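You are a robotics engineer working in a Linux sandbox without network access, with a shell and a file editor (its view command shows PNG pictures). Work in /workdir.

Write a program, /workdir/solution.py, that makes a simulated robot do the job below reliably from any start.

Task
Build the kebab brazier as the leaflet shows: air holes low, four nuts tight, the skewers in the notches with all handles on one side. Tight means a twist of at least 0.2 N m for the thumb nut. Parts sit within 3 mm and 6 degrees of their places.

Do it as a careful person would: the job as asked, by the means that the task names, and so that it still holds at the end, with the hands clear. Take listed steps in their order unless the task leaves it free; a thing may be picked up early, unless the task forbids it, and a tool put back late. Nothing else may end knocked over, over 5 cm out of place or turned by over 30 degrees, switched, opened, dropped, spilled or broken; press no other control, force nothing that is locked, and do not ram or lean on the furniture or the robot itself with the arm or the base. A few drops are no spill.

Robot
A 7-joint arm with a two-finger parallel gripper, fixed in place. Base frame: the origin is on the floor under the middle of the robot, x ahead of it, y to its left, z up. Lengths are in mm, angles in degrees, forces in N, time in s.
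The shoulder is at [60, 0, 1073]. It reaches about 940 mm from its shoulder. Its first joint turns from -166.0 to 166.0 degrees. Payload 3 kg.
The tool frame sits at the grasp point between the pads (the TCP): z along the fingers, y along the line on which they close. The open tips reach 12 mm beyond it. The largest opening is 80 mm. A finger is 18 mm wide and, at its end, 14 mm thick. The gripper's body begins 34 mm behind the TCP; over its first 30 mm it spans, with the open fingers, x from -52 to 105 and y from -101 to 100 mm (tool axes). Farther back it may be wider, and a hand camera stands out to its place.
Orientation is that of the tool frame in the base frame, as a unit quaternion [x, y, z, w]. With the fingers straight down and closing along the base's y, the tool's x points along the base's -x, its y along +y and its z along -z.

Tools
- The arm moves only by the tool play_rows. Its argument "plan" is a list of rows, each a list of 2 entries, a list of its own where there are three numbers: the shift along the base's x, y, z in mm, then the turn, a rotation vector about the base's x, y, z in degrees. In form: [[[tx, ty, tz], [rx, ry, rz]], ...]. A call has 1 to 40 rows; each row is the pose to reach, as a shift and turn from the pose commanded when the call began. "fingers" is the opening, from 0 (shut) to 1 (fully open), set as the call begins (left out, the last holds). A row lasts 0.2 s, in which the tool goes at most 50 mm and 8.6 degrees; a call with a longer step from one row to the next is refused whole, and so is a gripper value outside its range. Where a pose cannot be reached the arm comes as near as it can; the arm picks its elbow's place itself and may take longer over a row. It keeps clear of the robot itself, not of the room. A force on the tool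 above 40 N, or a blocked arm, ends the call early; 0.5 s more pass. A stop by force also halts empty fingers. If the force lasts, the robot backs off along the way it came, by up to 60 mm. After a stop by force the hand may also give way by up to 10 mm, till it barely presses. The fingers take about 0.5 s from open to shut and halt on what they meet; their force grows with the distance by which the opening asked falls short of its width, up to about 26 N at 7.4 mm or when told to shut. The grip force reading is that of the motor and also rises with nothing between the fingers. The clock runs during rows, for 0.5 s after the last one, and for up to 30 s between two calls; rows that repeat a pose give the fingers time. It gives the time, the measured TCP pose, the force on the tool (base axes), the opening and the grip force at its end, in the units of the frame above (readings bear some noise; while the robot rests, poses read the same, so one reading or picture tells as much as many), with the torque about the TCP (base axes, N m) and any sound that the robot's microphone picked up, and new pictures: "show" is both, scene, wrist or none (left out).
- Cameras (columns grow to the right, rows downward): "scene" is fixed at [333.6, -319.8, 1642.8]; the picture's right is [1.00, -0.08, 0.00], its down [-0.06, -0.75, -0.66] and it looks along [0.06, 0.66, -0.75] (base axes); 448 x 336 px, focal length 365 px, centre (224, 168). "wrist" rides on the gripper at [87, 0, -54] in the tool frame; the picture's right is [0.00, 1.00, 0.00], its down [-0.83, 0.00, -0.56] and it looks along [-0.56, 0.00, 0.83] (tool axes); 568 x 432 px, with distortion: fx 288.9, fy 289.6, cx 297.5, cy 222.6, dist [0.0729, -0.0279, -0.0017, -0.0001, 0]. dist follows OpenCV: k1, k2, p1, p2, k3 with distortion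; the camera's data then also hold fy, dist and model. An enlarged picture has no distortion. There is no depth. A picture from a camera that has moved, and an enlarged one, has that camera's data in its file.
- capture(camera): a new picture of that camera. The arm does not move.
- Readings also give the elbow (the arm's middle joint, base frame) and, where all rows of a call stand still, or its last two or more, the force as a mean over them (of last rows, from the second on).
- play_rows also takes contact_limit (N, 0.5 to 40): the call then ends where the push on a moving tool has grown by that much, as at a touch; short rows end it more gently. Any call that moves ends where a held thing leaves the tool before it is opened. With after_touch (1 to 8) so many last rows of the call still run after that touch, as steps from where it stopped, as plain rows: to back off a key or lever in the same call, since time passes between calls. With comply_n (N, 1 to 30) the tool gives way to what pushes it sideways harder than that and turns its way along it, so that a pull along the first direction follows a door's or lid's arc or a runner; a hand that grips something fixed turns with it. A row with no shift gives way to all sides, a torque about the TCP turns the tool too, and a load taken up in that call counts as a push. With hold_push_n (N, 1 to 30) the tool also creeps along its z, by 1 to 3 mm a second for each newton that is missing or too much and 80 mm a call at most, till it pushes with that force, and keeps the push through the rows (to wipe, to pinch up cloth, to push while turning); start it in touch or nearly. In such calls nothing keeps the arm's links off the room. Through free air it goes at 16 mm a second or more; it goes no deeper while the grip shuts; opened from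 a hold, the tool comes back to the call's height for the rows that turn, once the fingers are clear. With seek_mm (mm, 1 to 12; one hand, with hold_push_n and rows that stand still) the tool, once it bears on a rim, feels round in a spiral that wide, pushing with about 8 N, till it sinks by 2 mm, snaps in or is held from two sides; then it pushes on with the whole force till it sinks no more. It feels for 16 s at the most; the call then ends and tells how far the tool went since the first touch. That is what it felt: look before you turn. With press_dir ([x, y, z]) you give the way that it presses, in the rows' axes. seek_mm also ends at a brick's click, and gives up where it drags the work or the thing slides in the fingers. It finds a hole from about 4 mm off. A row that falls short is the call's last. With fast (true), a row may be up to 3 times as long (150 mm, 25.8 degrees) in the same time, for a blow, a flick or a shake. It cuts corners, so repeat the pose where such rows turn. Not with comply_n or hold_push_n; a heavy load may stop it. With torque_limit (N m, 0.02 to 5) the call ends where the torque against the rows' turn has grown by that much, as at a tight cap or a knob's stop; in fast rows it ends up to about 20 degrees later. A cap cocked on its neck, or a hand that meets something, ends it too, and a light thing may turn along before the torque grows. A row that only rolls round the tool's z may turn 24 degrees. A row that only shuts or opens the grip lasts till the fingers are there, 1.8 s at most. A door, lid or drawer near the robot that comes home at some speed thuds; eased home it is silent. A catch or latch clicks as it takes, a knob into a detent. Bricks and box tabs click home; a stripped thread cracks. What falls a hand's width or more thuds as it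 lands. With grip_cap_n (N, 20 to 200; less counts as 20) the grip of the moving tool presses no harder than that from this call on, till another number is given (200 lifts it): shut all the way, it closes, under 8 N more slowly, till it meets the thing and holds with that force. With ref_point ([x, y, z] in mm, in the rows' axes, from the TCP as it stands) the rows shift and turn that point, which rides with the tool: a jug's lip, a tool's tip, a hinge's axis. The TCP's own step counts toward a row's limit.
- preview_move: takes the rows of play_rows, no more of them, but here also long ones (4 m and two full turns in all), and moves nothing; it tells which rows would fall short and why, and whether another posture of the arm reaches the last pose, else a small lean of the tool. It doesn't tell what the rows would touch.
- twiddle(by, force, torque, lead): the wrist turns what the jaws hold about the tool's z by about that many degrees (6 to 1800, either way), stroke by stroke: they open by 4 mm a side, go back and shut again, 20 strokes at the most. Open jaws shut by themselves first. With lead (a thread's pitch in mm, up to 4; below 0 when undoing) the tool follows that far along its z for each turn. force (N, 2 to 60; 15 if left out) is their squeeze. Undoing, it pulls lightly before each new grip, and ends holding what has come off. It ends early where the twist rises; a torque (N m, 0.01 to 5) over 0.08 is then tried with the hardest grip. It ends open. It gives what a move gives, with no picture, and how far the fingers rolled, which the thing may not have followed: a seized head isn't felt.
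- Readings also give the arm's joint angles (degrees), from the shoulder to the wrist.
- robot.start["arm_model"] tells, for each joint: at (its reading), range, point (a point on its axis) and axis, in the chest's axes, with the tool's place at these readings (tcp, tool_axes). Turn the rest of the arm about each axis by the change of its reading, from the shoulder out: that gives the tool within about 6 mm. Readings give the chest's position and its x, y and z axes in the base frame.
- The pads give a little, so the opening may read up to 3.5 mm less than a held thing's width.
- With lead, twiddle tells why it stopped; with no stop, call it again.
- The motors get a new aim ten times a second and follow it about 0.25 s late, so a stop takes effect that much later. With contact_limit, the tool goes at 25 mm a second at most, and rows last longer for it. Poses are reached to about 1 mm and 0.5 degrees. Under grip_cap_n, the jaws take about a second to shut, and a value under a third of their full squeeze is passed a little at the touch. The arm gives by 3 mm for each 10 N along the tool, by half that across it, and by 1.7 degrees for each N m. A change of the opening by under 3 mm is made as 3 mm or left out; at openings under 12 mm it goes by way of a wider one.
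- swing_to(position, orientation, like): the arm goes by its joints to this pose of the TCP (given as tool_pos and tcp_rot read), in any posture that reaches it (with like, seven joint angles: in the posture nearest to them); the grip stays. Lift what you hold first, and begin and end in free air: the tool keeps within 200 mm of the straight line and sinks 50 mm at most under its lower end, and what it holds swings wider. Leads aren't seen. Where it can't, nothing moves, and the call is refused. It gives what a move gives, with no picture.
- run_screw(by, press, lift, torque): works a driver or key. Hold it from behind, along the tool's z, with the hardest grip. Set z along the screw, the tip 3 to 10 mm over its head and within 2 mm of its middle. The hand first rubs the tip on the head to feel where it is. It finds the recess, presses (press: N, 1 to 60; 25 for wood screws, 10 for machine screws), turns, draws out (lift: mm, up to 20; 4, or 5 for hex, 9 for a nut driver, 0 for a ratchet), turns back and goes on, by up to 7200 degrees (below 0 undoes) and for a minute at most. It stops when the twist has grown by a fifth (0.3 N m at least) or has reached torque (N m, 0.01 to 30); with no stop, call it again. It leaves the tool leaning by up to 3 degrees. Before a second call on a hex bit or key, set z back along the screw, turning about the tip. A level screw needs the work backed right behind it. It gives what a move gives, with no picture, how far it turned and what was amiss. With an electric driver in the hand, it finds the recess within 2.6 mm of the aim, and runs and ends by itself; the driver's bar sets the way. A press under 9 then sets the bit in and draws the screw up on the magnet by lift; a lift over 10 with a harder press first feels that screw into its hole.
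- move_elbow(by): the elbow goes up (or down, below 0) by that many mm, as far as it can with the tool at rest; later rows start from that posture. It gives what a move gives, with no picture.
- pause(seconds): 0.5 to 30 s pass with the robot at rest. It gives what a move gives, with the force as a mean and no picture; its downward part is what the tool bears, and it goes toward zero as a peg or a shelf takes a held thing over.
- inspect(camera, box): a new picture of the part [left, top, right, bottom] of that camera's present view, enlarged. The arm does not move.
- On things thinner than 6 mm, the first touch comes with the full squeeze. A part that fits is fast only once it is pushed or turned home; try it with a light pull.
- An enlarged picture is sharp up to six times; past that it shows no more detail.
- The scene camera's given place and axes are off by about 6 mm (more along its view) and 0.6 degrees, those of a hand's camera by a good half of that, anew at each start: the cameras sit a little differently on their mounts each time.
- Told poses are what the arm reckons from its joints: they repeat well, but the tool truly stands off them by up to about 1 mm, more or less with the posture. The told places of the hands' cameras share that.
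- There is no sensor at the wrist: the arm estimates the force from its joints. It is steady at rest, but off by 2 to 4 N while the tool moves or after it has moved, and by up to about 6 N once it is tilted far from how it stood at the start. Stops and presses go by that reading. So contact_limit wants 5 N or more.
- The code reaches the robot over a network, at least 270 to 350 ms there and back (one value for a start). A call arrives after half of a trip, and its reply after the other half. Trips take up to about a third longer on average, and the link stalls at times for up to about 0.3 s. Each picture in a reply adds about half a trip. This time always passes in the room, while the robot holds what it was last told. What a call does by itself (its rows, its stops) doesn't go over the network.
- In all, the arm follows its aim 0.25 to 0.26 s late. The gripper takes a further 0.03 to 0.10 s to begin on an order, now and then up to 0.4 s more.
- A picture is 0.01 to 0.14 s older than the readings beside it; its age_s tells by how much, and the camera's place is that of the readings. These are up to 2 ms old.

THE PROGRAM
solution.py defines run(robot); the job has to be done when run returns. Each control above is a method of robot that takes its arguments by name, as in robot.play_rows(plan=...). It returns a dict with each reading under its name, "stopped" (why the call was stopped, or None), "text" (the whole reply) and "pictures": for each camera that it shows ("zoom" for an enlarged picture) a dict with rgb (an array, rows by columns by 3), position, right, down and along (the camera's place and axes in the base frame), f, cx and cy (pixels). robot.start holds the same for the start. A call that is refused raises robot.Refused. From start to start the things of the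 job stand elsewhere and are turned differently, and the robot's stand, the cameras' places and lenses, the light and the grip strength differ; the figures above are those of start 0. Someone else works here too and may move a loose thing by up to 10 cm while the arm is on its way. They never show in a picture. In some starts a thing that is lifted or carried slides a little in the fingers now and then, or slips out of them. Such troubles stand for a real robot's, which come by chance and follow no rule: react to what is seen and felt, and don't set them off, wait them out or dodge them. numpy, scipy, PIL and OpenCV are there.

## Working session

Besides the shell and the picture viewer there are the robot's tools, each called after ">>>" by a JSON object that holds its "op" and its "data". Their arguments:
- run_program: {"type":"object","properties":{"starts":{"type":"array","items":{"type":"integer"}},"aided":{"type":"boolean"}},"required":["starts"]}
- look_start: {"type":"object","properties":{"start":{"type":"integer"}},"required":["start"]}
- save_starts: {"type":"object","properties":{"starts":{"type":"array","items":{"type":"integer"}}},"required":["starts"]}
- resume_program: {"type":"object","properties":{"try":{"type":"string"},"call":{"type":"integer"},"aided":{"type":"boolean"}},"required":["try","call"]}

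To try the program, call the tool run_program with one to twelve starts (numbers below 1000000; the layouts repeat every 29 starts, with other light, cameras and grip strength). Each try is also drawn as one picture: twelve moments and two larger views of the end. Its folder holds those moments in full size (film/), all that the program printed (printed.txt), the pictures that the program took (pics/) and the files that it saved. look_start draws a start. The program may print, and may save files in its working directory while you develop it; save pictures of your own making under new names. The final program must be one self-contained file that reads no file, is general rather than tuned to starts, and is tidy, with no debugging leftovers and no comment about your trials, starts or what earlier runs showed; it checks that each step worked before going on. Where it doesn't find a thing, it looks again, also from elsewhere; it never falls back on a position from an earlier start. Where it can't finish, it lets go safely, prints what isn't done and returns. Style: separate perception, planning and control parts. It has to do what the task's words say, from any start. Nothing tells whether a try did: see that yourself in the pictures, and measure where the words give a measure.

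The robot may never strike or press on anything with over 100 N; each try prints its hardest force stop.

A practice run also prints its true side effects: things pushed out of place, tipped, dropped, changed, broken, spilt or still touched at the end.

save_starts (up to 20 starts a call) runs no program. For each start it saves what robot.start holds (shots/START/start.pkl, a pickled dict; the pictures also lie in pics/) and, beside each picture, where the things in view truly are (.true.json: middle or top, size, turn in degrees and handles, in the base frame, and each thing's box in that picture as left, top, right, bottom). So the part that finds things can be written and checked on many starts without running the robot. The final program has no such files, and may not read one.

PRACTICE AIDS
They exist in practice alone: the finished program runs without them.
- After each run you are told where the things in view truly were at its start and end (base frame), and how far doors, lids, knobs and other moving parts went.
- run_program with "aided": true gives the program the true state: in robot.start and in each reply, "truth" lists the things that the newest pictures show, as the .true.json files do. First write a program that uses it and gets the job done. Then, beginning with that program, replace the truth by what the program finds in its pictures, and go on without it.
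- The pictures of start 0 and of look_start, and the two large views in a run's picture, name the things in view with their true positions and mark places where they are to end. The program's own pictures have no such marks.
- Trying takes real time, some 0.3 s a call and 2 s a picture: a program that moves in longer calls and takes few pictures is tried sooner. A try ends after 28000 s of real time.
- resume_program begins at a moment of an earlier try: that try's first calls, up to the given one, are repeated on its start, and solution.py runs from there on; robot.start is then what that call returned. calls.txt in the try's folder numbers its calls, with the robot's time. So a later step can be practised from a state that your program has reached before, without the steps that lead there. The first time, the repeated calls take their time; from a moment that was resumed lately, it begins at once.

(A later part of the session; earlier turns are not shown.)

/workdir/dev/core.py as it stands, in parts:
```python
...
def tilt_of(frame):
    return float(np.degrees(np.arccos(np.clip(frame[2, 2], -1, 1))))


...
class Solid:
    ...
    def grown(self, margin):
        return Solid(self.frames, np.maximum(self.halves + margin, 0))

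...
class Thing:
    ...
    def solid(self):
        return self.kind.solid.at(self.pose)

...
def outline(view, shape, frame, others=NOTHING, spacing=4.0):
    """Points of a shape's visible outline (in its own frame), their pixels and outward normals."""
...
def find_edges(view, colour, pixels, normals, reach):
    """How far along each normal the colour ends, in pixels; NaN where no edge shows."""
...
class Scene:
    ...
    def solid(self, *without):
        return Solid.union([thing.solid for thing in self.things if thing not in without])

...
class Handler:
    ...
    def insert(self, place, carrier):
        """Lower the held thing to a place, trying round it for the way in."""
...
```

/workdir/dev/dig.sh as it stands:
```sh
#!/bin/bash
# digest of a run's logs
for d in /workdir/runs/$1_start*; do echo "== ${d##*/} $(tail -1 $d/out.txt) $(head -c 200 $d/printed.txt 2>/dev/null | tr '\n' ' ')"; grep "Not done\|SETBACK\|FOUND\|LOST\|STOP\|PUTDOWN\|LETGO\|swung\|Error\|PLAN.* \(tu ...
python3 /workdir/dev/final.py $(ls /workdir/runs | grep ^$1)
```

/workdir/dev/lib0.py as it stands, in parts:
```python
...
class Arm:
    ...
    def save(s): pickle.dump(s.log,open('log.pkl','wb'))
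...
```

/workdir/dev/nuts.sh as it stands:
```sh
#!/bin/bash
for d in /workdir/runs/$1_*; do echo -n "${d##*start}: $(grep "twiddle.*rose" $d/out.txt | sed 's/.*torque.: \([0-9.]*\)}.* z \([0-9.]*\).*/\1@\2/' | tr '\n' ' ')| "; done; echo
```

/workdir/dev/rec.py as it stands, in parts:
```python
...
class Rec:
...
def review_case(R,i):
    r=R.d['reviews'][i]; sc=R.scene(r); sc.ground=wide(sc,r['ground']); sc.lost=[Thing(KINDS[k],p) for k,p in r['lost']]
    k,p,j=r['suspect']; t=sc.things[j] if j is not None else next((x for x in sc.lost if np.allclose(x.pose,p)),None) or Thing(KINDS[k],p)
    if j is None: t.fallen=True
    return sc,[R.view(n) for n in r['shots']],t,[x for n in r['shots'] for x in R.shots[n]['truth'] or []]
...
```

```bash
cd /workdir; dev/dig.sh 052 2>&1 | cut -c1-170 | head -120; dev/nuts.sh 052
```

```text
== 052_start203 1604 END cpu 67 
== 052_start204 1667 END cpu 75 
== 052_start205 1584 END cpu 85 
 482 SETBACK #257 the rail is not where it was [array([-328., -160.,    9.])]
 506   FOUND rail [-269. -155.    9.] tilt 0 None ERR [ 0.3 -0.3 -0.8] yaw -0.0 tilt 0/0
== 052_start206 2144 END cpu 148 
 332 SETBACK #166 the long plate slipped out [array([-319.,  133.,   85.])]
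 356   FOUND long plate [-310.  138.   35.] tilt 4 rack ERR [-0.1 -1.  -1.6] yaw 0.2 tilt 4/7
 462 SETBACK #235 the short plate slipped out [array([-395.,   61.,   56.])]
 485   FOUND short plate [-394.   60.   35.] tilt 5 rack ERR [ 0.6 -0.5 -1.7] yaw 0.1 tilt 5/5
 506 SETBACK #258 the short plate slipped out [array([-394.,   60.,   57.])]
 530   FOUND short plate [-394.   61.   35.] tilt 3 rack ERR [ 1.  -1.  -1.6] yaw 0.2 tilt 3/3
 633 SETBACK #324 the rail slipped out [array([-269., -155.,   31.])]
 656   FOUND rail [-269. -156.    9.] tilt 0 None ERR [ 0.7 -0.6 -1.6] yaw -0.4 tilt 0/0
1180 SETBACK #475 the nut slipped out [array([  30., -170.,   68.])]
1201   FOUND nut [  44. -251.   13.] tilt 0 None 
1201   FOUND nut [  76. -184.   27.] tilt 174 None 
1406 PLAN #523 turn nut [  75. -183.   39.] -> [ 504. -204.   20.] w26 x-5 p40 r3>p-27 r0 t108 cost 35 open 41.0 39.0
1464   FOUND nut [ 519. -189.   13.] tilt 91 None 
1464 PLAN #554 turn nut [ 528. -179.   13.] -> [ 511. -198.    2.] w26 x-9 p-27 r0>p49 r3 t14 cost 22 open 46.0 39.0
1526   FOUND nut [ 512. -198.   27.] tilt 173 None 
1526 PLAN #586 turn nut [ 512. -196.   40.] -> [ 504. -204.   20.] w26 x-5 p39 r3>p-27 r0 t108 cost 35 open 41.0 39.0
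1546 SETBACK #595 the nut slipped out [array([ 511., -198.,   48.])]
1574   FOUND nut [ 509. -200.   26.] tilt 174 None 
1574 PLAN #610 turn nut [ 508. -199.   39.] -> [ 504. -204.   20.] w26 x-9 p40 r3>p-27 r0 t108 cost 37 open 41.0 39.0
1635   FOUND nut [ 520. -189.   14.] tilt 92 None 
1635 PLAN #641 turn nut [ 529. -180.   14.] -> [ 511. -198.    2.] w26 x-9 p-28 r0>p49 r3 t14 cost 22 open 46.0 39.0
1698   FOUND nut [ 511. -198.   13.] tilt 0 None 
1726 SETBACK #684 the nut slipped out [array([ 188., -198.,   36.])]
1747   FOUND nut [ 243. -193.   13.] tilt 0 None 
== 052_start207 1074 END cpu 256 Not done: the fingers did not close on the long plate. 1 long plate(s) not in place 2 short plate(s) not in place 1 grate(s) not in place
 333 SETBACK #171 the long plate slipped out [array([-198.,   98.,  157.])]
 354   FOUND long plate [-181.  114.   18.] tilt 77 None ERR [ 0.4 -0.6  0.5] yaw 0.0 tilt 77/79
 354 PLAN #184 turn long plate [-188.  143.   12.] -> [-275.   70.  113.] w60 x-25 p-26 r12>p70 r0 t90 cost 34 open 70.0 73.0
 438   FOUND long plate [-322.   84.   35.] tilt 2 rack ERR [-49.2  63.4 -77. ] yaw 89.7 tilt 2/90
 469 SETBACK #231 the fingers did not close on the long plate [array([-320.,   84.,   35.])]
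 493   FOUND long plate [-317. -193.   14.] tilt 69 None ERR [-259.3 -150.3  -98.1] yaw -88.8 tilt 69/90
 520 SETBACK #248 the long plate is not where it was [array([-317., -193.,   14.])]
 543   FOUND long plate [-340. -180.   27.] tilt 32 None ERR [-267.1 -124.3  -85.3] yaw -89.1 tilt 32/90
 577 SETBACK #270 the fingers did not close on the long plate [array([-347., -179.,   27.])]
 600   FOUND long plate [-325. -182.   26.] tilt 30 None ERR [-257.4 -135.9  -85.7] yaw -89.0 tilt 30/90
 630 SETBACK #295 the fingers did not close on the long plate [array([-326., -182.,   26.])]
 657   FOUND long plate [-341. -180.   27.] tilt 30 None ERR [-267.  -123.3  -85.2] yaw -89.1 tilt 30/90
 685 SETBACK #320 the fingers did not close on the long plate [array([-336., -181.,   27.])]
 712   FOUND long plate [-336. -181.   28.] tilt 30 None ERR [-264.1 -127.4  -84.3] yaw -89.1 tilt 30/90
 746 SETBACK #345 the fingers did not close on the long plate [array([-333., -183.,   28.])]
 770   FOUND long plate [-342.   37.   30.] tilt 14 None ERR [-114.8   30.9  -81.5] yaw 89.7 tilt 14/90
 801 SETBACK #370 the fingers did not close on the long plate [array([-343.,   42.,   30.])]
 829   FOUND long plate [-321.   95.   35.] tilt 2 rack ERR [-58.9  57.7 -77. ] yaw 89.9 tilt 2/90
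 854   STOP play_rows stopped in row 4: the force on the tool passed its limit at 50 N (the readings are from after the stop); the
 857   STOP play_rows stopped in row 4: the force on the tool passed its limit at 51 N (the readings are from after the stop); the
 860 SETBACK #392 the hand did not get round the long plate [array([-320.,   95.,   35.])]
 885   FOUND long plate [-346. -147.   28.] tilt 31 None ERR [-264.4 -111.   -84.2] yaw 86.8 tilt 31/90
 885   FOUND short plate [-260.   68.   35.] tilt 6 rack ERR [ 0.4  1.  -0.2] yaw 0.3 tilt 6/7
 911 SETBACK #410 the long plate is not where it was [array([-346., -147.,   28.])]
 930   LOST ['long plate'] [([483.0, 341.0, 788.0], 0), ([438.0, 631.0, 852.0], 90)]
1001   FOUND long plate [-318. -221.  116.] tilt 166 None ERR [-296.4 -182.7    4.1] yaw -89.2 tilt 166/90
1038   FOUND long plate [-388.  -66.   33.] tilt 48 None ERR [-237.7  -23.4  -79. ] yaw -84.7 tilt 48/90
1038 PLAN #470 turn long plate [-389.  -44.   13.] -> [-320.  111.    5.] w3 x-18 p-1 r24>p0 r0 t0 cost 21 open 71.80839716909603 
1070 SETBACK #480 the fingers did not close on the long plate [array([-389.,  -71.,   33.])]
== 052_start208 1583 END cpu 85 
== 052_start209 1511 END cpu 85 
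== 052_start210 1891 END cpu 97 
 682 SETBACK #307 the rail does not go in [array([ 0.,  0., 50.])]
 682 PUTDOWN #307 rail
 756   FOUND rail [-319. -235.    9.] tilt 0 None ERR [-0.1 -0.4 -0.6] yaw -0.5 tilt 0/0
1825   FOUND skewer [ 38. -24.  89.] tilt 0 base ERR [-1.  -0.5 -0.6] yaw 0.2 tilt 0/0
== 052_start211 1737 END cpu 99 
 557 SETBACK #288 the rail slipped out [array([-373., -210.,   31.])]
 580   FOUND rail [-373. -206.    9.] tilt 0 None ERR [ 0.1 -0.2  0.1] yaw 0.2 tilt 0/0
1041 SETBACK #406 the fingers did not close on the nut [array([ 326., -189.,   13.])]
1063   FOUND nut [ 270. -226.   13.] tilt 0 None 
== 052_start212 1620 END cpu 86 
 446 SETBACK #237 the rail slipped out [array([-351., -143.,   65.])]
 468   FOUND rail [-351. -142.    9.] tilt 0 None ERR [-0.7  1.5  0.1] yaw -0.1 tilt 0/0
1594   FOUND skewer [ 76. -24.  89.] tilt 0 base ERR [0.4 1.4 0.1] yaw 0.0 tilt 0/0
052 203 lo 1.4 0.6 | sh 0.6 0.8 | gr -0.0,0.0 | ra 0.6 1.1 | sk 0.4,0.4 -0.3,0.9 0.6,1.9 0.1,2.8 0.3,1.5
052 204 lo 0.3 0.8 | sh 0.2 0.7 | gr 0.2,0.9 | ra 0.3 0.8 | sk -0.2,0.1 0.2,1.1 -0.4,1.0 0.2,1.3 0.7,1.4
052 205 lo 1.1 1.0 | sh 1.4 0.8 | gr 0.7,-0.0 | ra 1.1 1.7 | sk 0.4,-2.2 -0.4,0.7 -0.2,0.7 0.7,1.4 0.2,2.1
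052 206 lo 1.7 1.9 | sh 1.6 1.6 | gr 0.9,1.6 | ra 1.8 1.7 | sk 0.6,-0.5 0.5,1.5 0.0,0.8 0.2,0.8 0.4,0.9
052 207 lo 0.7 252.5 | sh 281.2 159.4 | gr -364.0,-83.1 | ra 398.8 369.2 | sk -510.4,-144.4 151.0,76.2 357.2,-1.0 239.8,5.1 279.2,108.9
052 208 lo 1.0 1.2 | sh 1.1 0.6 | gr 0.9,-0.5 | ra 1.0 1.2 | sk 0.8,2.3 -0.4,0.7 -0.1,-1.1 -0.3,0.5 0.4,-1.6
052 209 lo 0.8 0.4 | sh 1.4 1.1 | gr 0.9,0.2 | ra 1.0 0.7 | sk -0.1,0.7 0.2,0.8 0.0,0.8 0.4,0.9 0.6,-0.4
052 210 lo 0.6 1.1 | sh 0.6 1.7 | gr 0.7,0.7 | ra 1.3 1.4 | sk 0.4,0.9 -0.1,1.4 0.2,1.0 0.8,0.5 0.2,-0.4
052 211 lo 0.8 0.4 | sh 0.7 0.5 | gr 0.2,-0.2 | ra 0.8 1.3 | sk 0.4,2.1 -0.1,1.3 0.1,1.2 0.3,1.1 0.5,1.0
052 212 lo 0.9 0.8 | sh 0.2 1.1 | gr 0.2,0.5 | ra 0.4 0.8 | sk 0.3,1.8 -0.9,1.3 -0.1,0.6 0.1,0.5 0.5,-1.1
203: 0.3@113.9 0.3@113.0 0.3@112.0 0.3@112.4 | 204: 0.3@113.6 0.3@112.0 0.3@111.7 0.3@114.2 | 205: 0.3@111.2 0.3@111.8 0.3@111.1 0.3@112.2 | 206: 0.3@111.7 0.3@111.2 0.3@110.6 0.3@110.3 | 207: | 208: 0.3@113.3 0.3@112.7 0.3@113.3 0.3@112.8 | 209: 0.3@114.0 0.3@113.5 0.3@113.3 0.3@112.4 | 210: 0.3@112.0 0.3@112.2 0.3@112.2 0.3@111.3 | 211: 0.3@113.3 0.3@113.8 0.3@113.2 0.3@113.1 | 212: 0.3@112.7 0.3@112.4 0.3@112.4 0.3@112.9 | 
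```

View /workdir/runs/052_start207/film.png

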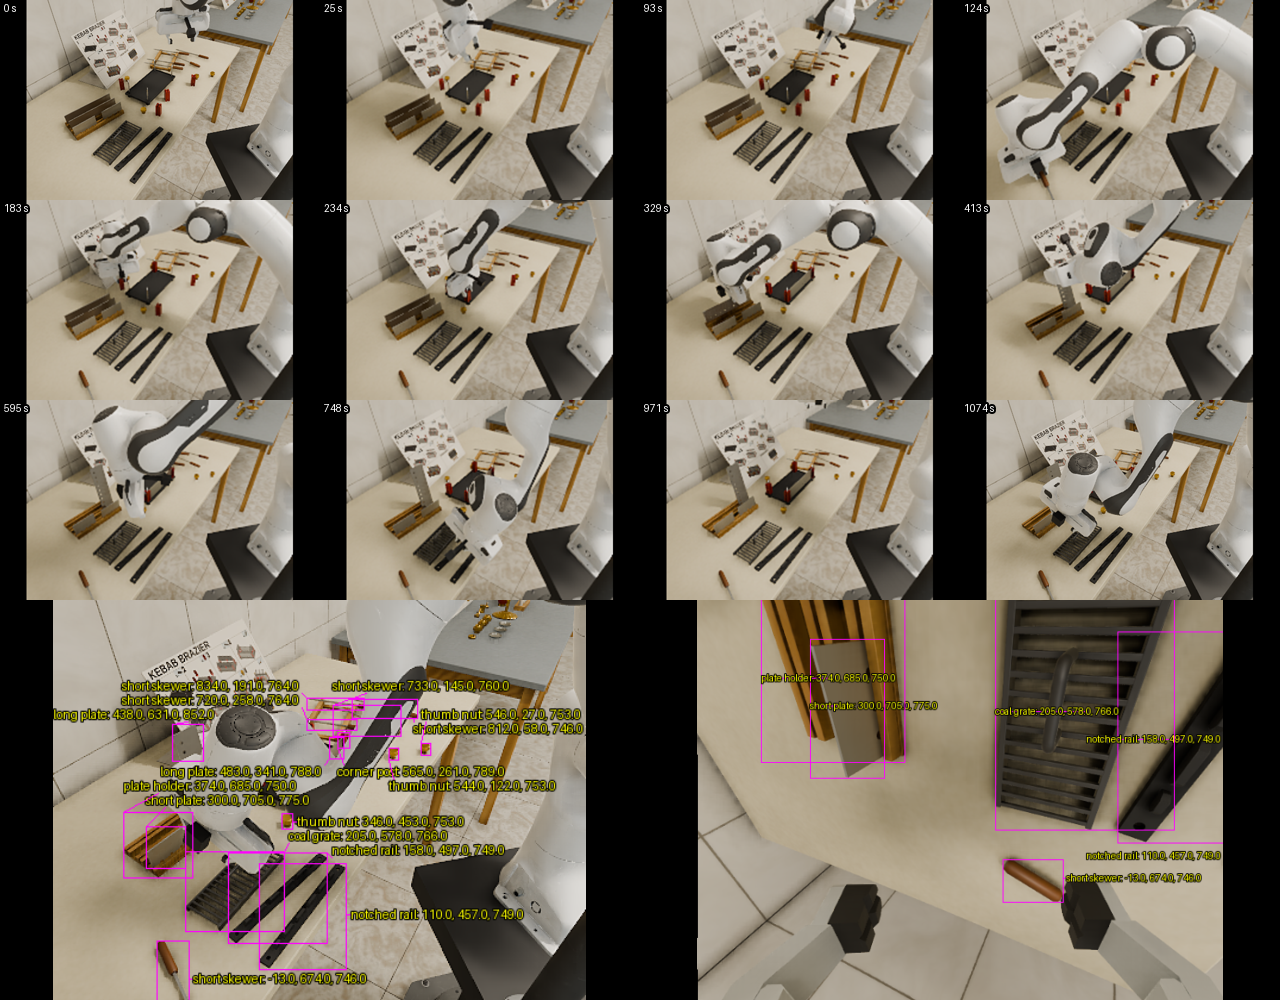

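```bash
cd /workdir; awk '$1>=325 && $1<=500' runs/052_start207/out.txt | cut -c1-200; ls runs/052_start207 | tr '\n' ' '; ls runs/052_start207/pics | sed -n '60,110p' | tr '\n' ' '; cat tmp/r2.py; cat dev/rec.py
```

```text
 328   grasped 2.4
 333   STOP play_rows stopped in row 6: the held thing left the tool; the commanded pose is now the measured one [467.4 568.1 921.1]
 333 SETBACK #171 the long plate slipped out [array([-198.,   98.,  157.])]
 354 REVIEW #184 long plate
 354   base #184 329/524 [-0.1  0.5  0. ]
 354   rack #184 1938/2872 [-0.   0.2 -0.1]
 354   chk short plate 149/268 [ 0.2  0.  -0.2  0.1] ERR [ 1.  -0.6  0. ] yaw -0.2 tilt 0/0
 354   chk short plate 386/420 [-0.6 -0.1 -0.3 -0.1] ERR [ 1.1 -0.   0. ] yaw -0.3 tilt 0/0
 354   seek long plate 604/695
 354   chk long plate 186/872 [0.  0.7 3.  0.6] ERR [-85.8  96.1  16.9] yaw -26.5 tilt 3/79
 354   chk long plate 127/337 [ 0.  -0.7  0.  -0.1] ERR [78.1 78.4  0. ] yaw 0.0 tilt 0/0
 354   chk long plate 261/828 [ 0.2  0.   5.3 -0. ] ERR [-124.3   75.3   16.9] yaw -27.3 tilt 5/79
 354   chk long plate 185/872 [1.2 0.1 2.3 0.7] ERR [-86.   96.1  17. ] yaw -26.5 tilt 2/79
 354   FOUND long plate [-181.  114.   18.] tilt 77 None ERR [ 0.4 -0.6  0.5] yaw 0.0 tilt 77/79
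 354 PLAN #184 turn long plate [-188.  143.   12.] -> [-275.   70.  113.] w60 x-25 p-26 r12>p70 r0 t90 cost 34 open 70.0 73.0
 370   see #187 long plate 119/151 [ 0.4  0.  -0.   0. ] ERR [ 0.7 -0.9  0.5] yaw 0.2 tilt 77/79
 373   see #189 long plate 216/270 [-1.5 -0.2  0.  -0. ] ERR [-0.6 -0.1  0.5] yaw 0.1 tilt 77/79
 379   grasped 59.6
 396   rack #199 221/240 [-0.6 -0.2  0.1]
 399   held #201 200/317 [ 0.8  1.  -0.4  1.1 -1.2  0.6] ERR [-0.6 -1.5 -0.8] yaw -43.0 tilt 91/90
 406   lower 6 gap -0.0 F [-1.6 -2.4  3. ] o 59.6 stopped in row 18: the force o
 438 REVIEW #221 long plate
 438   base #221 329/495 [-0.  -0.2  0.1]
 438   rack #221 2021/2977 [-0.4 -0.1 -0. ]
 438   chk grate 2091/2487 [ 0.1  0.1  0.  -0.1] ERR [ 0.1 -0.5 -0.5] yaw -0.5 tilt 0/0
 438   chk short plate 234/378 [-0.   0.   0.2 -0. ] ERR [ 0.6 -0.2  0. ] yaw -0.2 tilt 0/0
 438   chk short plate 304/402 [ 0.9 -0.   0.   0. ] ERR [ 1.1 -0.5  0. ] yaw -0.3 tilt 0/0
 438   seek long plate 187/331
 438   chk long plate 196/591 [ 0.4 10.1  0.3 -4.7] ERR [-1.9 -1.1  0.6] yaw -0.3 tilt 90/90
 438   chk long plate 86/231 [ 0.   0.1  0.  -1.2] ERR [78.4 78.9  0. ] yaw -1.0 tilt 0/0
 438   chk long plate 280/882 [ 2.2 -0.  -0.8 -0.1] ERR [-48.9  61.4 -77. ] yaw 89.7 tilt 1/90
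 438   chk long plate 275/850 [-2.5  0.1  2.4  0.1] ERR [-16.1  85.6 -77. ] yaw 89.9 tilt 2/90
 438   chk long plate 304/870 [ 1.2  0.3  0.4 -0.2] ERR [-48.9  62.2 -83.6] yaw 89.6 tilt 2/90
 438   FOUND long plate [-322.   84.   35.] tilt 2 rack ERR [-49.2  63.4 -77. ] yaw 89.7 tilt 2/90
 438 PLAN #221 seat long plate [-322.   83.    5.] -> [ 0. 55. 18.] w3 x27 p6 r2>p6 r0 t0 cost 1 open 23.0 16.0
 457   rack #224 399/718 [1.  0.9 0.6]
 457   see #224 long plate 168/270 [2.4 0.1 0.5 0.6] ERR [-50.2  61.2 -77. ] yaw -89.7 tilt 2/90
 460   rack #226 437/848 [0.7 1.  0.6]
 460   see #226 long plate 242/362 [-0.2  0.1 -0.8 -0. ] ERR [-49.8  60.7 -77. ] yaw 89.3 tilt 2/90
 469 SETBACK #231 the fingers did not close on the long plate [array([-320.,   84.,   35.])]
 493 REVIEW #245 long plate
 493   base #245 39/103 [-0.4 -0.3  0.1]
 493   rack #245 2464/3283 [-1.1 13.4  6.2]
 493   chk grate 2368/2814 [-0.1  0.2  0.  -0. ] ERR [ 0.  -0.8 -0.5] yaw -0.5 tilt 0/0
 493   chk short plate 331/418 [ 0.1  0.1 -6.4 -0.1] ERR [ 1.2 -0.2 -0. ] yaw -0.1 tilt 6/7
 493   chk short plate 396/424 [-0.6 -0.6  4.8 -0.1] ERR [-0.4 -0.3 -0.2] yaw -0.2 tilt 5/6
 493   seek long plate 173/251
 493   chk long plate 229/932 [-0.3 -0.2  0.  -0.1] ERR [-66.2  48.8 -77. ] yaw 84.2 tilt 2/90
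 493   chk long plate 9/22 [-0.   1.1  0.  -0. ] ERR [79.1 79.6  0. ] yaw 0.2 tilt 0/0
 493   chk long plate 279/932 [ 0.7  0.1 -0.9  0.6] ERR [-56.4  57.5 -77. ] yaw -89.5 tilt 1/90
 493   chk long plate 279/936 [ 0.7  0.1  5.3 -0.1] ERR [-25.   80.3 -77.1] yaw 89.8 tilt 5/90
 493   FOUND long plate [-317. -193.   14.] tilt 69 None ERR [-259.3 -150.3  -98.1] yaw -88.8 tilt 69/90
 493 PLAN #245 drag long plate [-313. -166.    3.] -> [ -63. -167.    3.] w0 x0 p0 r0>p0 r0 t68 cost 85 open 0 0
calls.txt film film.png out.txt pics printed.txt rec.pkl solution.py state118.pkl state138.pkl state160.pkl state171.pkl state184.pkl state206.pkl state221.pkl state232.pkl state245.pkl state248.pkl state260.pkl state272.pkl state285.pkl state297.pkl state310.pkl state322.pkl state335.pkl state347.pkl state360.pkl state372.pkl state385.pkl state39.pkl state394.pkl state407.pkl state410.pkl state470.pkl state58.pkl state78.pkl state98.pkl 125_wrist.png 134_wrist.json 134_wrist.png 136_zoom.json 136_zoom.png 142_wrist.json 142_wrist.png 145_wrist.json 145_wrist.png 147_wrist.json 147_wrist.png 156_wrist.json 156_wrist.png 158_zoom.json 158_zoom.png 164_wrist.json 164_wrist.png 168_wrist.json 168_wrist.png 170_wrist.json 170_wrist.png 179_wrist.json 179_wrist.png 181_zoom.json 181_zoom.png 184_zoom.json 184_zoom.png 189_wrist.json 189_wrist.png 192_wrist.json 192_wrist.png 194_wrist.json 194_wrist.png 205_wrist.json 205_wrist.png 208_wrist.json 208_wrist.png 212_wrist.json 212_wrist.png 215_wrist.json 215_wrist.png 219_wrist.json 219_wrist.png 221_wrist.json 221_wrist.png 232_wrist.json 232_wrist.png 234_wrist.json 234_wrist.png 246_wrist.json 246_wrist.png import sys; sys.path.insert(0,'/workdir/dev')
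from rec import *
np.set_printoptions(suppress=True,precision=1)
for a in sys.argv[1:]:
    run,ix=a.split(':'); R=Rec(run)
    for i in (range(len(R.d['reviews'])) if ix=='all' else map(int,ix.split(','))):
        sc,views,t,truth=review_case(R,i); before={x:x.pose.copy() for x in sc.things+sc.lost+[t]}; t0=time.time(); review(sc,views,t)
        print(run,i,t.kind.name,'%.0fs'%(time.time()-t0),'lost',[x.kind.name for x in sc.lost],*['| %s %s t%.0f %s'%(x.kind.name,x.carrier and x.carrier.kind.name,tilt_of(x.pose),terr(x.kind,x.pose,truth) if x.kind in STEPS else distance(x.pose,before[x])) for x in sc.things if x is t or distance(x.pose,before[x])>1.5],flush=True)
import sys; sys.path.insert(0,'/workdir/dev')
from off import *
from PIL import Image
KINDS={k.name:k for k in (BASE,POST,GRATE,RAIL,NUT,SKEWER,LONG_PLATE,SHORT_PLATE,RACK,REST,LEAFLET)}
NAMES['nut']='thumb nut'
class Rec:
    def __init__(s,run):
        s.dir=f'/workdir/runs/{run}'; s.d=pickle.load(open(s.dir+'/rec.pkl','rb')); s.shots={x['n']:x for x in s.d['shots']}; s.events=s.d['events']
        for e in s.events: e['n']=s.d['shots'][e['shot']]['n']
    def shot(s,n):
        import glob
        x=s.shots[n]; F=sorted((g for g in glob.glob(s.dir+'/pics/*.png') if '/000_' not in g),key=lambda g:int(g.split('/')[-1].split('_')[0])); f=F[len(F)-len(s.shots)+list(s.shots).index(n)]
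        return Shot(dict(x['pic'],rgb=np.array(Image.open(f).convert('RGB'))),x['tool'],x['opening'])
    def view(s,n):
        x=s.shot(n); return View(x.picture,s.d['corr'],s.d['bal'],finger_solid(x.opening).at(x.tool))
    def scene(s,e):
        th=[Thing(KINDS[k],p) for k,p,c in e['scene']]; sc=Scene(th[0].pose); sc.things=th; sc.base=th[0]
        for t,(k,p,c) in zip(th,e['scene']): t.carrier=c and [u for u in th if u.kind.name==c][0]
        return sc
def wide(sc,g):
    if len(g)==4: return g
    back=transform(inverse(sc.base.pose),np.c_[g,np.zeros(len(g))])[:,1].max()
    return transform(sc.base.pose,[(-688,back,0),(688,back,0),(688,-263,0),(-688,-263,0)])[:,:2]
def review_case(R,i):
    r=R.d['reviews'][i]; sc=R.scene(r); sc.ground=wide(sc,r['ground']); sc.lost=[Thing(KINDS[k],p) for k,p in r['lost']]
    k,p,j=r['suspect']; t=sc.things[j] if j is not None else next((x for x in sc.lost if np.allclose(x.pose,p)),None) or Thing(KINDS[k],p)
    if j is None: t.fallen=True
    return sc,[R.view(n) for n in r['shots']],t,[x for n in r['shots'] for x in R.shots[n]['truth'] or []]
def load_state(run,call):
    st=pickle.load(open(f'/workdir/runs/{run}/state{call}.pkl','rb')); start=pickle.load(open(f'/workdir/runs/{run}/rec.pkl','rb'))['start']
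    th=[Thing(KINDS[k],p) for k,p,c in st['things']]; sc=Scene(th[0].pose); sc.things=th; sc.base=th[0]; sc.ground=wide(sc,st['ground']); sc.table=st['table']
    for t,(k,p,c) in zip(th,st['things']): t.carrier=c and [u for u in th if u.kind.name==c][0]
    for t,extra in zip(th,st.get('extra',[])): t.__dict__.update(extra)
    return Planner(Kinematics(start),sc)
def plan_view(sc,out='/workdir/tmp/a.png',extra=(),k=1.0):
    pts=np.vstack([t.skin for t in sc.things])[:,:2]; lo=np.minimum(pts.min(0),0)-40; hi=pts.max(0)+40; im=np.full((*((hi-lo)*k).astype(int)[::-1],3),255,np.uint8)
    px=lambda p:np.int32(np.c_[p[:,0]-lo[0],hi[1]-p[:,1]]*k)
    for r in (500,650,800): cv2.circle(im,tuple(px(np.array([[60,0]]))[0].tolist()),int(r*k),(200,200,200))
    for s,col in [(t.solid,(0,0,255) if t.fallen else (0,0,0)) for t in sc.things]+[(e,(255,0,0)) for e in extra]:
        for c in s.corners(): cv2.polylines(im,[cv2.convexHull(px(c))],True,col)
    if out: cv2.imwrite(out,im)
    return im
def survey_case(run):
    import re
    R=Rec(run); first=int(re.search(r'(?:PLAN|SETBACK) #(\d+)',open(R.dir+'/out.txt').read()).group(1))
    ns=[n for n in R.shots if n<=first]; st=pickle.load(open(f'{R.dir}/state{first}.pkl','rb'))
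    truth={}
    for n in ns:
        for t in R.shots[n]['truth'] or []: truth[t['name'],tuple(np.round(t['centre']))]=t
    return R,[R.view(n) for n in ns],st,list(truth.values())
def any_survey(run):
    if run[:3] in('018','019'):
        corr,bal,B,things,st=pickle.load(open(f'/workdir/tmp/scene{run.split("start")[-1]}.pkl','rb'))
        shots=[Shot(*s) for s in pickle.load(open(f'/workdir/runs/{run}/survey.pkl','rb'))['shots']]
        return [View(x.picture,corr,bal,finger_solid(x.opening).at(x.tool)) for x in shots],B,st['truth']
    R,vs,st,T=survey_case(run); return vs,st['things'][0][1],T
```

```bash
cd /workdir; cat src/75_survey.py src/90_builder.py
```

```text
# ----------------------------------------------------------------------------
# Control: the first look over the table
# ----------------------------------------------------------------------------

Station = namedtuple("Station", "aside radius yaw pitch")
FIRST_STATIONS = [[Station(aside, 600, 180, 17) for aside in group]
                  for group in ((20, 0, -20), (-45, 45), (70, -70), (-95, 95))]
MAIN_STATIONS = [Station(-46, 610, 180, 17), Station(-20, 480, 180, 25), Station(20, 480, 180, 25),
                 Station(44, 600, 180, 17), Station(24, 720, 335, 22), Station(-24, 720, 335, 22)]
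SPARE_STATIONS = [Station(-55, 720, 300, 22), Station(-55, 460, 180, 25), Station(0, 440, 180, 28),
                  Station(55, 460, 180, 25), Station(50, 720, 300, 22), Station(0, 720, 335, 22)]


class Surveyor:
    """Looks the table over, calibrates the hand's camera and builds the scene."""

    HEIGHT = 330.0

    def __init__(self, robot, arm, eye):
        self.robot = robot
        self.arm = arm
        self.eye = eye
        self.kinematics = arm.kinematics

    def visit(self, tools):
        shots = []
        for tool in tools:
            if self.kinematics.solve(tool) is not None:
                self.arm.swing(tool)
                shots.append(self.eye.shoot())
        return shots

    def station_poses(self, stations, centre):
        middle = self.kinematics.azimuth(centre)
        foot = np.r_[self.kinematics.shoulder[:2], centre[2] + self.HEIGHT]
        return [downward(foot + radius * heading(middle + aside), middle + aside + yaw, pitch)
                for aside, radius, yaw, pitch in stations]

    def seek_base(self):
        centre = work_centre(self.robot.start["pictures"]["scene"])
        if centre is None:
            centre = np.r_[self.arm.pose[:2, 3], np.mean(TABLE_HEIGHTS)]
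        shots, under_shoulder = [], np.r_[centre[:2], self.kinematics.shoulder[2] - self.HEIGHT]
        for stations in FIRST_STATIONS:
            shots += self.visit(self.station_poses(stations, under_shoulder))
            self.eye.balance = table_balance([shot.picture for shot in shots], centre)
            pads = pad_view(shots, self.eye.balance)
            self.eye.correction = inverse(pads.told) @ pads.pose
            base = find_base([self.eye.view(shot) for shot in shots], centre)
            if base is not None:
                return shots, base
        raise Setback("the base is nowhere to be seen")

    def survey(self):
        if self.arm.opening < Arm.FULL_OPENING - 2:
            self.arm.set_opening(Arm.FULL_OPENING)
        shots, base = self.seek_base()
        centre = base[:3, 3]
        azimuth = self.kinematics.azimuth(centre)
        shots += self.visit(self.station_poses(MAIN_STATIONS, centre))
        shots += self.visit([downward(centre + (0, 0, 255) + 20 * heading(azimuth + yaw), azimuth + yaw, 14)
                             for yaw in (345, 270, 180, 95)])
        self.eye.balance = table_balance([shot.picture for shot in shots], centre)
        views = [self.eye.view(shot) for shot in shots]
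        self.eye.correction, base = calibrate(views, pad_view(shots, self.eye.balance), shots[0], base)
        scene = Scene(max(BASE.twins(base), key=lambda twin: twin[:3, 1] @ heading(azimuth)))
        scene.take_stock(views)
        if scene.missing():
            shots = self.visit(self.station_poses(SPARE_STATIONS, centre))
            views += [self.eye.view(shot) for shot in shots]
            scene.take_stock(views)
        if scene.missing():
            scene.take_stock(views, 0.6)
        if RACK in scene.missing():
            raise Setback("the rack of plates is nowhere to be seen")
        scene.ground = find_ground(views, scene)
        scene.lost = [Thing(kind, scene.base.pose) for kind in scene.missing() if kind in STEPS
                      for _ in range(STOCK[kind] - len(scene.of_kind(kind)))]
        return scene
# ----------------------------------------------------------------------------
# The job
# ----------------------------------------------------------------------------

class Builder:
    """Works through the leaflet's steps, and looks into whatever goes wrong."""

    PATIENCE = 16
    REPEATS = 6
    MOST_MOVES = 45

    def __init__(self, robot):
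        self.arm = Arm(robot)
        self.eye = Eye(robot, self.arm)
        self.surveyor = Surveyor(robot, self.arm, self.eye)
        self.scene = self.surveyor.survey()
        self.planner = Planner(self.arm.kinematics, self.scene)
        self.handler = Handler(self.arm, self.eye, self.planner)

    def look_from(self, tools):
        views = []
        for tool in tools:
            tool = max(tool, self.planner.aloft(tool), key=lambda each: each[2, 3])
            with suppress(NoWay):
                self.handler.travel(tool)
                if self.arm.opening < Arm.FULL_OPENING - 2:
                    self.arm.set_opening(Arm.FULL_OPENING)
                views.append(self.eye.look())
        return views

    def look_round(self, place):
        azimuth = self.arm.kinematics.azimuth(place)
        centre = np.r_[place[:2], self.scene.table] - max(self.arm.kinematics.radius(place) - 720, 0) * heading(azimuth)
        return self.look_from(downward(centre + (0, 0, 240) + 20 * heading(azimuth + yaw), azimuth + yaw, 14)
                              for yaw in (345, 270, 180, 95))

    def look_into(self, suspect):
        """Find a thing anew: where it was, else anywhere on the table."""
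        review(self.scene, self.look_round(suspect.centre), suspect)
        if self.scene.lost:
            centre = self.scene.base.pose[:3, 3]
            views = self.look_from(self.surveyor.station_poses(MAIN_STATIONS + SPARE_STATIONS, centre))
            for thing in seek_lost(self.scene, views, centre, 750):
                review(self.scene, self.look_round(thing.centre), thing)

    def clear_hand(self):
        if self.handler.held is not None:
            self.scene.doubt(self.handler.held)
            self.handler.put_down()
        self.handler.rise()

    def advance(self, last):
        """Make one move toward the end of a step, or of an earlier one that has come undone."""
        self.clear_hand()
        while self.scene.doubtful:
            self.look_into(self.scene.doubtful[0])
            del self.scene.doubtful[0]
        step = self.planner.first_open(last)
        if step is not None:
            plan = self.planner.next_move(step)
            if plan is None:
                raise Setback(f"no {step.name} can be taken", *self.scene.loose(step), *self.scene.lost)
            self.handler.carry_out(plan)

    def do_step(self, step):
        reasons = []
        for _ in range(self.MOST_MOVES):
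            if not self.scene.doubtful and self.planner.first_open(step) is None:
                return
            try:
                self.advance(step)
            except Setback as setback:
                self.scene.doubt(*setback.suspects)
                reasons.append(str(setback))
                if len(reasons) > self.PATIENCE or reasons.count(reasons[-1]) > self.REPEATS:
                    raise
        raise Setback(f"the {step.name}s take too many moves")

    def check_work(self):
        """Look at the finished brazier from all sides; tells whether its top is still as it was put."""
        views = self.look_round(self.scene.base.centre)
        follow_carrier(self.scene, self.scene.base, views)
        for thing in self.scene.of_kind(NUT, SKEWER):
            fit = track_standing(self.scene, thing, views, 5)
            if fit.support < Handler.SEEN:
                self.scene.doubt(thing)
            elif thing.kind is SKEWER and distance(fit.pose, thing.pose) > TOLERANCE:
                thing.pose, thing.carrier = fit.pose, None
        return not self.scene.doubtful and not self.scene.loose(SKEWER)

    def build(self):
        for _ in range(3):
            for step in STEPS:
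                self.do_step(step)
            if self.check_work():
                return
        raise Setback("the finished brazier does not look right")

    def withdraw(self):
        """Set down what is held and take the hand away from the work."""
        with suppress(Setback):
            self.clear_hand()
        with suppress(Setback):
            if self.handler.held is not None:
                self.handler.let_go()
            self.handler.rise()

    def undone(self):
        counts = {f"{kind.name}(s) not in place": len(self.scene.vacant(kind)) for kind in STEPS}
        counts["nut(s) not tight"] = len(self.planner.slack_nuts())
        return [f"{count} {fault}" for fault, count in counts.items() if count]


def run(robot):
    try:
        builder = Builder(robot)
    except Setback as setback:
        print(f"Nothing is built: {setback}.")
        return
    try:
        builder.build()
    except Exception as trouble:
        builder.withdraw()
        print(f"Not done: {trouble}.", *builder.undone(), sep="\n")
```

```bash
cd /workdir; cat src/80_handler.py
```

```text
# ----------------------------------------------------------------------------
# Control: taking things and setting them down
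# ----------------------------------------------------------------------------

class Handler:
    """Carries out plans, and keeps the scene up to date as it does."""

    HOVER = ROD_TOP + 9
    LOW_HOVER = 25.0
    SEEN = 0.35
    SEEN_AGAIN = {GRATE: 0.8, RAIL: 0.8, SKEWER: 0.6}
    SEATED = 4.5
    HANGING = 3.2
    ASTRAY = 2.5
    OFFSETS = [(0, 0), (0, 0), (0, 1.6), (0, -1.6), (2, 0), (-2, 0)]
    SLOT_OFFSETS = [(0, across) for across in (0, 0, 1.4, -1.4, 2.8, -2.8, 4.2, -4.2)]
    TWISTS = (0.3, 0.3, 0.3, 0.3, 0.25, 0.22)

    def __init__(self, arm, eye, planner):
        self.arm = arm
        self.eye = eye
        self.planner = planner
        self.scene = planner.scene
        self.held = None
        self.in_hand = np.eye(4)

    @property
    def load(self):
        return NOTHING if self.held is None else self.held.kind.solid.at(self.in_hand)

    def check_hold(self):
        if self.held is not None:
            self.held.pose = self.arm.pose @ self.in_hand
            if self.arm.opening < 1.0:
                thing, self.held = self.held, None
                thing.fallen = True
                raise Setback(f"the {thing.kind.name} slipped out", thing)

    def slide(self, tool, speed=120.0, **options):
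        self.arm.slide(tool, speed, **options)
        self.check_hold()

    def rise(self):
        if self.planner.aloft(self.arm.aim, self.load)[2, 3] > self.arm.aim[2, 3] + 1:
            if self.held is None and not is_under(self.arm.aim, backed(self.arm.aim, APPROACH)):
                self.slide(backed(self.arm.aim, APPROACH), 60)
            self.slide(self.planner.aloft(self.arm.aim, self.load))

    def travel(self, tool):
        for stop in self.planner.route(self.arm.joints, tool, self.load, self.arm.opening):
            self.arm.swing(stop)
            self.check_hold()
            if self.arm.stopped:
                raise Setback("the arm was stopped on its way")

    def carry(self, tool):
        """Take the held thing to a pose: low over the table, or else by the arm's joints."""
        way = self.planner.low_way(self.arm.joints, tool, self.load, self.arm.opening)
        if way is not None:
            self.slide(shift(z=way[0][2, 3] - self.arm.aim[2, 3]) @ self.arm.aim)
            self.arm.trace(way[1:] + way[-1:])
            self.check_hold()
        if way is None or self.arm.stopped or np.abs(self.arm.joints - self.arm.kinematics.solve(tool)).max() > 35:
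            self.rise()
            self.travel(self.planner.aloft(tool, self.load))
        self.slide(tool)

    def sight(self, thing, search, before=None):
        """Update a thing's pose from a new picture; gives how well it shows. It should show about as well as before."""
        view = self.eye.look()
        if thing.carrier is self.scene.rack:
            self.watch_carrier(thing.carrier, view)
        fit = track_standing(self.scene, thing, [view], search)
        if fit.support < self.SEEN or fit.count < 15:
            raise Setback(f"the {thing.kind.name} is not where it was", thing)
        self.scene.move(thing, fit.pose)
        if before is not None and thing.kind in self.SEEN_AGAIN and (
                fit.support < before * self.SEEN_AGAIN[thing.kind] or end_support(self.scene, thing, view) < self.SEEN):
            raise Setback(f"the {thing.kind.name} seems to have been moved", thing)
        return fit.support

    def reach(self, plan):
        """Bring the open fingers round a thing; gives the pose that they are to have there."""
        thing, grip = plan.thing, plan.grip
        on_thing = inverse(thing.pose) @ plan.pick.tool
        self.travel(self.planner.aloft(backed(plan.pick.tool, APPROACH), thing.kind.solid.at(inverse(grip.tool))))
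        support = self.sight(thing, 7)
        self.slide(backed(thing.pose @ on_thing, APPROACH), opening=plan.pick.opening)
        self.sight(thing, 3, None if thing.failed_grips else support)
        tool = plan.pick.tool if plan.action is TIGHTEN else thing.pose @ on_thing
        self.slide(backed(tool, APPROACH - 10))
        self.slide(backed(tool, -grip.sink), 40, contact_limit=8)
        if distance(self.arm.pose, tool) > 4:
            raise Setback(f"the hand did not get round the {thing.kind.name}", thing)
        if self.arm.stopped and not grip.sink:
            self.slide(backed(self.arm.aim, 1.5))
        return tool

    def grasp(self, plan):
        tool, width = self.reach(plan), plan.grip.width
        if plan.grip.sink:
            self.arm.pinch()
        else:
            self.arm.set_opening(0)
        if not max(0.6 * width - 0.5, width - 6) < self.arm.opening < width + 2.5:
            self.slide(backed(self.arm.aim, plan.grip.sink))
            self.arm.set_opening(plan.pick.opening)
            raise Setback(f"the fingers did not close on the {plan.thing.kind.name}", plan.thing)
        miss = transform(inverse(self.arm.pose), tool[:3, 3])
        self.in_hand = shift(miss[0], 0, miss[2]) @ inverse(plan.grip.tool)

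    def lift(self, thing):
        self.scene.things.remove(thing)
        self.held, thing.carrier, thing.stand = thing, None, thing.pose
        self.slide(shift(z=22) @ self.arm.aim, 40)

    def view_load(self):
        kind, corners = self.held.kind, np.vstack(self.load.corners())
        if kind in (GRATE, RAIL) or self.arm.opening > 40:
            return self.eye.look()
        shown = corners[corners[:, 0] > -15] if kind in PLATES else corners
        return self.eye.look_closely(transform(self.arm.pose, shown))

    def watch_load(self):
        """Take note of how the held thing lies between the pads; gives by how many degrees it has swung."""
        if self.held.kind is SKEWER:
            return 0.0
        fit = track_held(self.scene, self.held, self.view_load(), self.arm.pose)
        if fit.support < 0.55 or fit.count < 15:
            return 0.0
        before, self.in_hand = self.in_hand, inverse(self.arm.pose) @ fit.pose
        self.check_hold()
        return rotation_between(before, self.in_hand)[1]

    def watch_carrier(self, carrier, view):
        """Where the base or the rack seems to stand from here."""
        track, sure = (track_base, 0.75) if carrier is self.scene.base else (track_holder, 0.6)
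        fit = track(self.scene, carrier, [view], carrier.pose, self.load.at(self.arm.pose))
        if fit.tried > 60 and fit.support < 0.2:
            raise Setback(f"the {carrier.kind.name} is not where it was", carrier)
        if fit.count < 40 or fit.support < sure:
            return carrier.pose
        if distance(fit.pose, carrier.pose) > 1.8 or angle(fit.pose, carrier.pose) > 0.6:
            self.scene.move(carrier, fit.pose)
        return fit.pose

    def hoisted(self, tool, level):
        """The pose straight over or under another in which the load's lowest point is at a level."""
        return shift(z=level - lowest(self.load.at(tool))) @ tool

    def hover(self, place, offset, level):
        """Hold the thing over a place, moved along and across it; gives the tool's pose down there."""
        tool = place @ inverse(self.in_hand)
        tool = pose(offset[0] * np.cross(UP, place[:3, 1]) + offset[1] * place[:3, 1]) @ tool
        self.slide(self.hoisted(tool, level))
        return tool

    def lower(self, tool, push):
        """Go down till the held thing meets something; gives how far over the goal that was."""
        self.slide(shift(z=-2.5) @ tool, 30, contact_limit=push)
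        return self.arm.pose[2, 3] - tool[2, 3]

    def enter(self, tool):
        """Start a plate into its posts; tells whether it went. An end that catches swings it without being felt."""
        inside = shift(z=WALL - 7) @ tool
        if self.lower(inside, 6) > 0 and self.lower(inside, 11) > 2:
            return False
        return not has_swung(self.held, self.view_load(), self.arm.pose)

    def urge(self, tool, reach):
        """Go on from a touch short of a seat, feeling about on a rod's tip; tells whether the thing got there."""
        for _ in range(3):
            start = self.arm.pose[2, 3]
            if self.held.kind in (POST, RAIL, NUT) and self.held.pose[2, 3] > self.scene.table + ROD_SHOULDER - 4:
                self.arm.feel(3)
                self.check_hold()
            else:
                self.lower(tool, 11)
            if self.arm.pose[2, 3] - tool[2, 3] < reach or self.arm.pose[2, 3] > start - 2:
                break
        return self.arm.pose[2, 3] - tool[2, 3] < reach

    def insert(self, place, carrier):
        """Lower the held thing to a place, trying round it for the way in."""
        kind, seating, along = self.held.kind, carrier is self.scene.base, 0.0
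        reach = self.SEATED + (5.5 if kind in PLATES or seating and kind is NUT else 0)
        level = self.scene.table + self.HOVER if carrier else lowest(kind.solid.at(place)) + self.LOW_HOVER
        offsets = self.OFFSETS if seating else self.SLOT_OFFSETS if carrier else [(0, 0)]
        for attempt, offset in enumerate(np.array(offsets)):
            tool = self.hover(place, offset + (along, 0), level)
            swing = self.watch_load()
            if attempt and seating and kind in PLATES and abs(swing) > 2.5:
                along = -np.sign(swing * tool[:3, 1] @ place[:3, 1])
            tool = self.hover(place, offset + (along, 0), level)
            if not (seating and kind in PLATES) or self.enter(tool):
                if self.lower(tool, 6) < reach or seating and self.urge(tool, reach):
                    return
            self.slide(self.hoisted(self.arm.aim, level))
        raise Setback(f"the {kind.name} does not go in", *filter(None, [carrier]))

    def deliver(self, hold, carrier):
        thing, place = self.held, hold.frame
        self.carry(self.planner.aloft(hold.tool, self.load) if carrier else shift(z=self.LOW_HOVER) @ hold.tool)
        if carrier is not None:
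            on_carrier, view = inverse(carrier.pose) @ place, self.eye.look()
            place = self.watch_carrier(carrier, view) @ on_carrier
            if thing.kind in PLATES and carrier is self.scene.base:
                place = track_slots(self.scene, place, view, self.load.at(self.arm.pose))
        self.insert(place, carrier)
        self.release(hold.opening)
        thing.pose = pose(thing.pose[:3, 3], place[:3, :3]) if thing.kind is NUT else place
        thing.carrier = carrier

    def release(self, opening):
        self.scene.things.append(self.held)
        self.held = None
        self.arm.set_opening(opening)

    def let_go(self):
        """Set the held thing down on whatever lies under it."""
        self.lower(self.hoisted(self.arm.aim, self.scene.table), 8)
        self.release(self.arm.opening + 12)

    def put_down(self):
        """Be rid of the held thing: where it came from, else wherever there is room."""
        self.rise()
        self.watch_load()
        for hold, carrier in islice(self.planner.refuges(self.held, inverse(self.in_hand)), 3):
            try:
                self.deliver(hold, carrier)
                return
            except Setback as setback:
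                self.scene.doubt(*setback.suspects)
                if self.held is None:
                    raise
        self.let_go()

    def inspect(self, thing):
        """Check that a thing has stayed where it was let go of. If one on a rod has not, the base has moved."""
        search = 6 if thing.kind is SKEWER or thing.carrier is self.scene.rack else 4
        fit = track_standing(self.scene, thing, [self.eye.look()], search)
        if fit.support < self.SEEN:
            raise Setback(f"the {thing.kind.name} did not stay in place", thing)
        if thing.carrier is not self.scene.base:
            thing.pose = fit.pose
        elif distance(fit.pose, thing.pose) > self.ASTRAY:
            self.scene.doubt(thing if thing.kind in (GRATE, SKEWER) else self.scene.base)

    def press_home(self, rail):
        """Press a rail down toward each end, which may hang on its rod's shoulder; tells whether both are down."""
        over, gaps = shift(z=22) @ self.arm.aim, []
        self.slide(over)
        self.arm.set_opening(0)
        for x in both(1.5 * NOTCH_PITCH):
            ready = pose(x * rail.pose[:3, 0]) @ over
            tool = shift(z=rail.pose[2, 3] + RAIL.size[2] - lowest(finger_solid(0).at(ready))) @ ready
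            self.slide(ready)
            if self.lower(tool, 8) > self.HANGING:
                self.arm.feel(3)
            gaps.append(self.arm.pose[2, 3] - tool[2, 3])
            self.slide(ready)
        return max(gaps) < self.HANGING

    def roll_flat(self, skewer):
        """Rub the fingertips across the blade of a skewer that has fallen; it may be wedged on edge in its notches."""
        tool = downward(transform(skewer.pose, (SKEWER_OFFSET, 0, 14.5)), yaw_of(self.arm.aim))
        self.slide(self.planner.aloft(tool), opening=0)
        self.slide(shift(z=12) @ tool)
        self.lower(tool, 6)
        self.arm.rub(5 * skewer.pose[:3, 1])
        self.rise()

    def transfer(self, plan):
        thing = plan.thing
        self.grasp(plan)
        self.lift(thing)
        self.deliver(plan.place, plan.outcome.carrier)
        if plan.action is SEAT and thing.kind is RAIL and not self.press_home(thing):
            thing.carrier = None
            raise Setback("a rail does not lie flat")
        self.rise()
        if plan.action is SEAT and thing.kind is SKEWER and thing.fallen:
            self.roll_flat(thing)
        if plan.action is TURN:
            thing.pose = plan.outcome.pose
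            self.scene.doubt(thing)
        else:
            thing.fallen = False
            self.inspect(thing)

    def tow(self, plan):
        self.grasp(plan)
        start = self.arm.pose
        self.slide(pose((plan.place.tool - plan.pick.tool)[:3, 3]) @ self.arm.aim, 20, contact_limit=20)
        self.scene.move(self.scene.rack, pose((self.arm.pose - start)[:3, 3] * (1, 1, 0)) @ self.scene.rack.pose)
        self.scene.doubt(self.scene.rack)
        self.arm.set_opening(plan.place.opening)
        self.rise()

    def drag(self, plan):
        self.reach(plan)
        self.arm.rub((plan.place.tool - plan.pick.tool)[:3, 3])
        plan.thing.pose, plan.thing.fallen = plan.outcome.pose, True
        self.scene.doubt(plan.thing)
        self.rise()

    def is_raised(self, seat):
        """Whether a nut looks more as if it stood at the top of its thread than in its seat."""
        views, scene = [self.eye.look()], self.scene.supposing(self.scene.of_kind(NUT))
        high, low = (track_standing(scene, Thing(NUT, shift(z=rise) @ seat), views, 2) for rise in (NUT_TRAVEL, 0))
        return high.count > low.count

    def tighten(self, plan):
        """Screw a nut down till the twist rises; last with less twist, in case the jaws slip before that."""
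        nut = plan.thing
        self.reach(plan)
        seat = min((self.scene.base.pose @ each for each in SEATS[NUT]), key=lambda each: distance(each, nut.pose))
        height, lowest_grip = self.arm.pose[2, 3], (seat @ plan.grip.tool)[2, 3] + 1
        for twist in self.TWISTS:
            self.arm.twiddle(by=1800, lead=1, torque=twist)
            nut.tight = "torque" in (self.arm.stopped or "")
            if nut.tight:
                break
            height = max(height - NUT_TRAVEL / 2, lowest_grip)
            self.slide(downward((*plan.pick.tool[:2, 3], height), yaw_of(self.arm.pose)), 40)
        self.rise()
        if not nut.tight and self.is_raised(seat):
            nut.carrier = None
            raise Setback("a nut does not catch on its thread")
        nut.pose = seat
        if not nut.tight:
            raise Setback("a nut does not come tight", nut)
        self.inspect(nut)

    def carry_out(self, plan):
        try:
            {TOW: self.tow, DRAG: self.drag, TIGHTEN: self.tighten}.get(plan.action, self.transfer)(plan)
        except Setback:
            plan.thing.failed_grips.append(plan.grip)
            raise
```

```bash
cd /workdir; cat > tmp/v14.py <<'E'
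import sys; sys.path.insert(0,'/workdir/dev')
from rec import *
np.set_printoptions(suppress=True,precision=1)
R=Rec(sys.argv[1]); i=int(sys.argv[2])
sc,views,t,truth=review_case(R,i)
print([ (x['name'],x['centre'],x.get('tilt'),x['yaw']) for x in truth if x['name']=='long plate'][:4])
print(t.centre,tilt_of(t.pose))
ims=[]
for v in views:
    im=np.clip(v.rgb*170,0,255).astype(np.uint8).copy()
    for f in t.kind.marks:
        pts,px,n=outline(v,f.shape,t.pose,sc.solid(t).grown(-1))
        off=find_edges(v,f.colour,px,n,4)
        for p,o in zip(px,off): cv2.circle(im,tuple(np.int32(np.round(p)).tolist()),1,(0,255,0) if np.isfinite(o) else (255,0,0),-1)
    ims.append(im); print(v.position-(0,0,740))
while len(ims)%2: ims.append(ims[0]*0)
Image.fromarray(np.vstack([np.hstack(ims[k:k+2]) for k in range(0,len(ims),2)])).save('tmp/a.png')
E
python3 tmp/v14.py 052_start207 1
```

```text
[('long plate', [483.0, 341.0, 788.0], 0, -45.0), ('long plate', [403.0, 604.0, 852.0], 90, 30.0), ('long plate', [483.0, 341.0, 788.0], 0, -45.0), ('long plate', [403.0, 604.0, 852.0], 90, 30.0)]
[392.2 598.3 853. ] 90.0
[455.6 663.5 325.3]
[472.1 553.9 324.7]
[348.3 518.  325.1]
[308.4 635.8 325. ]
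```

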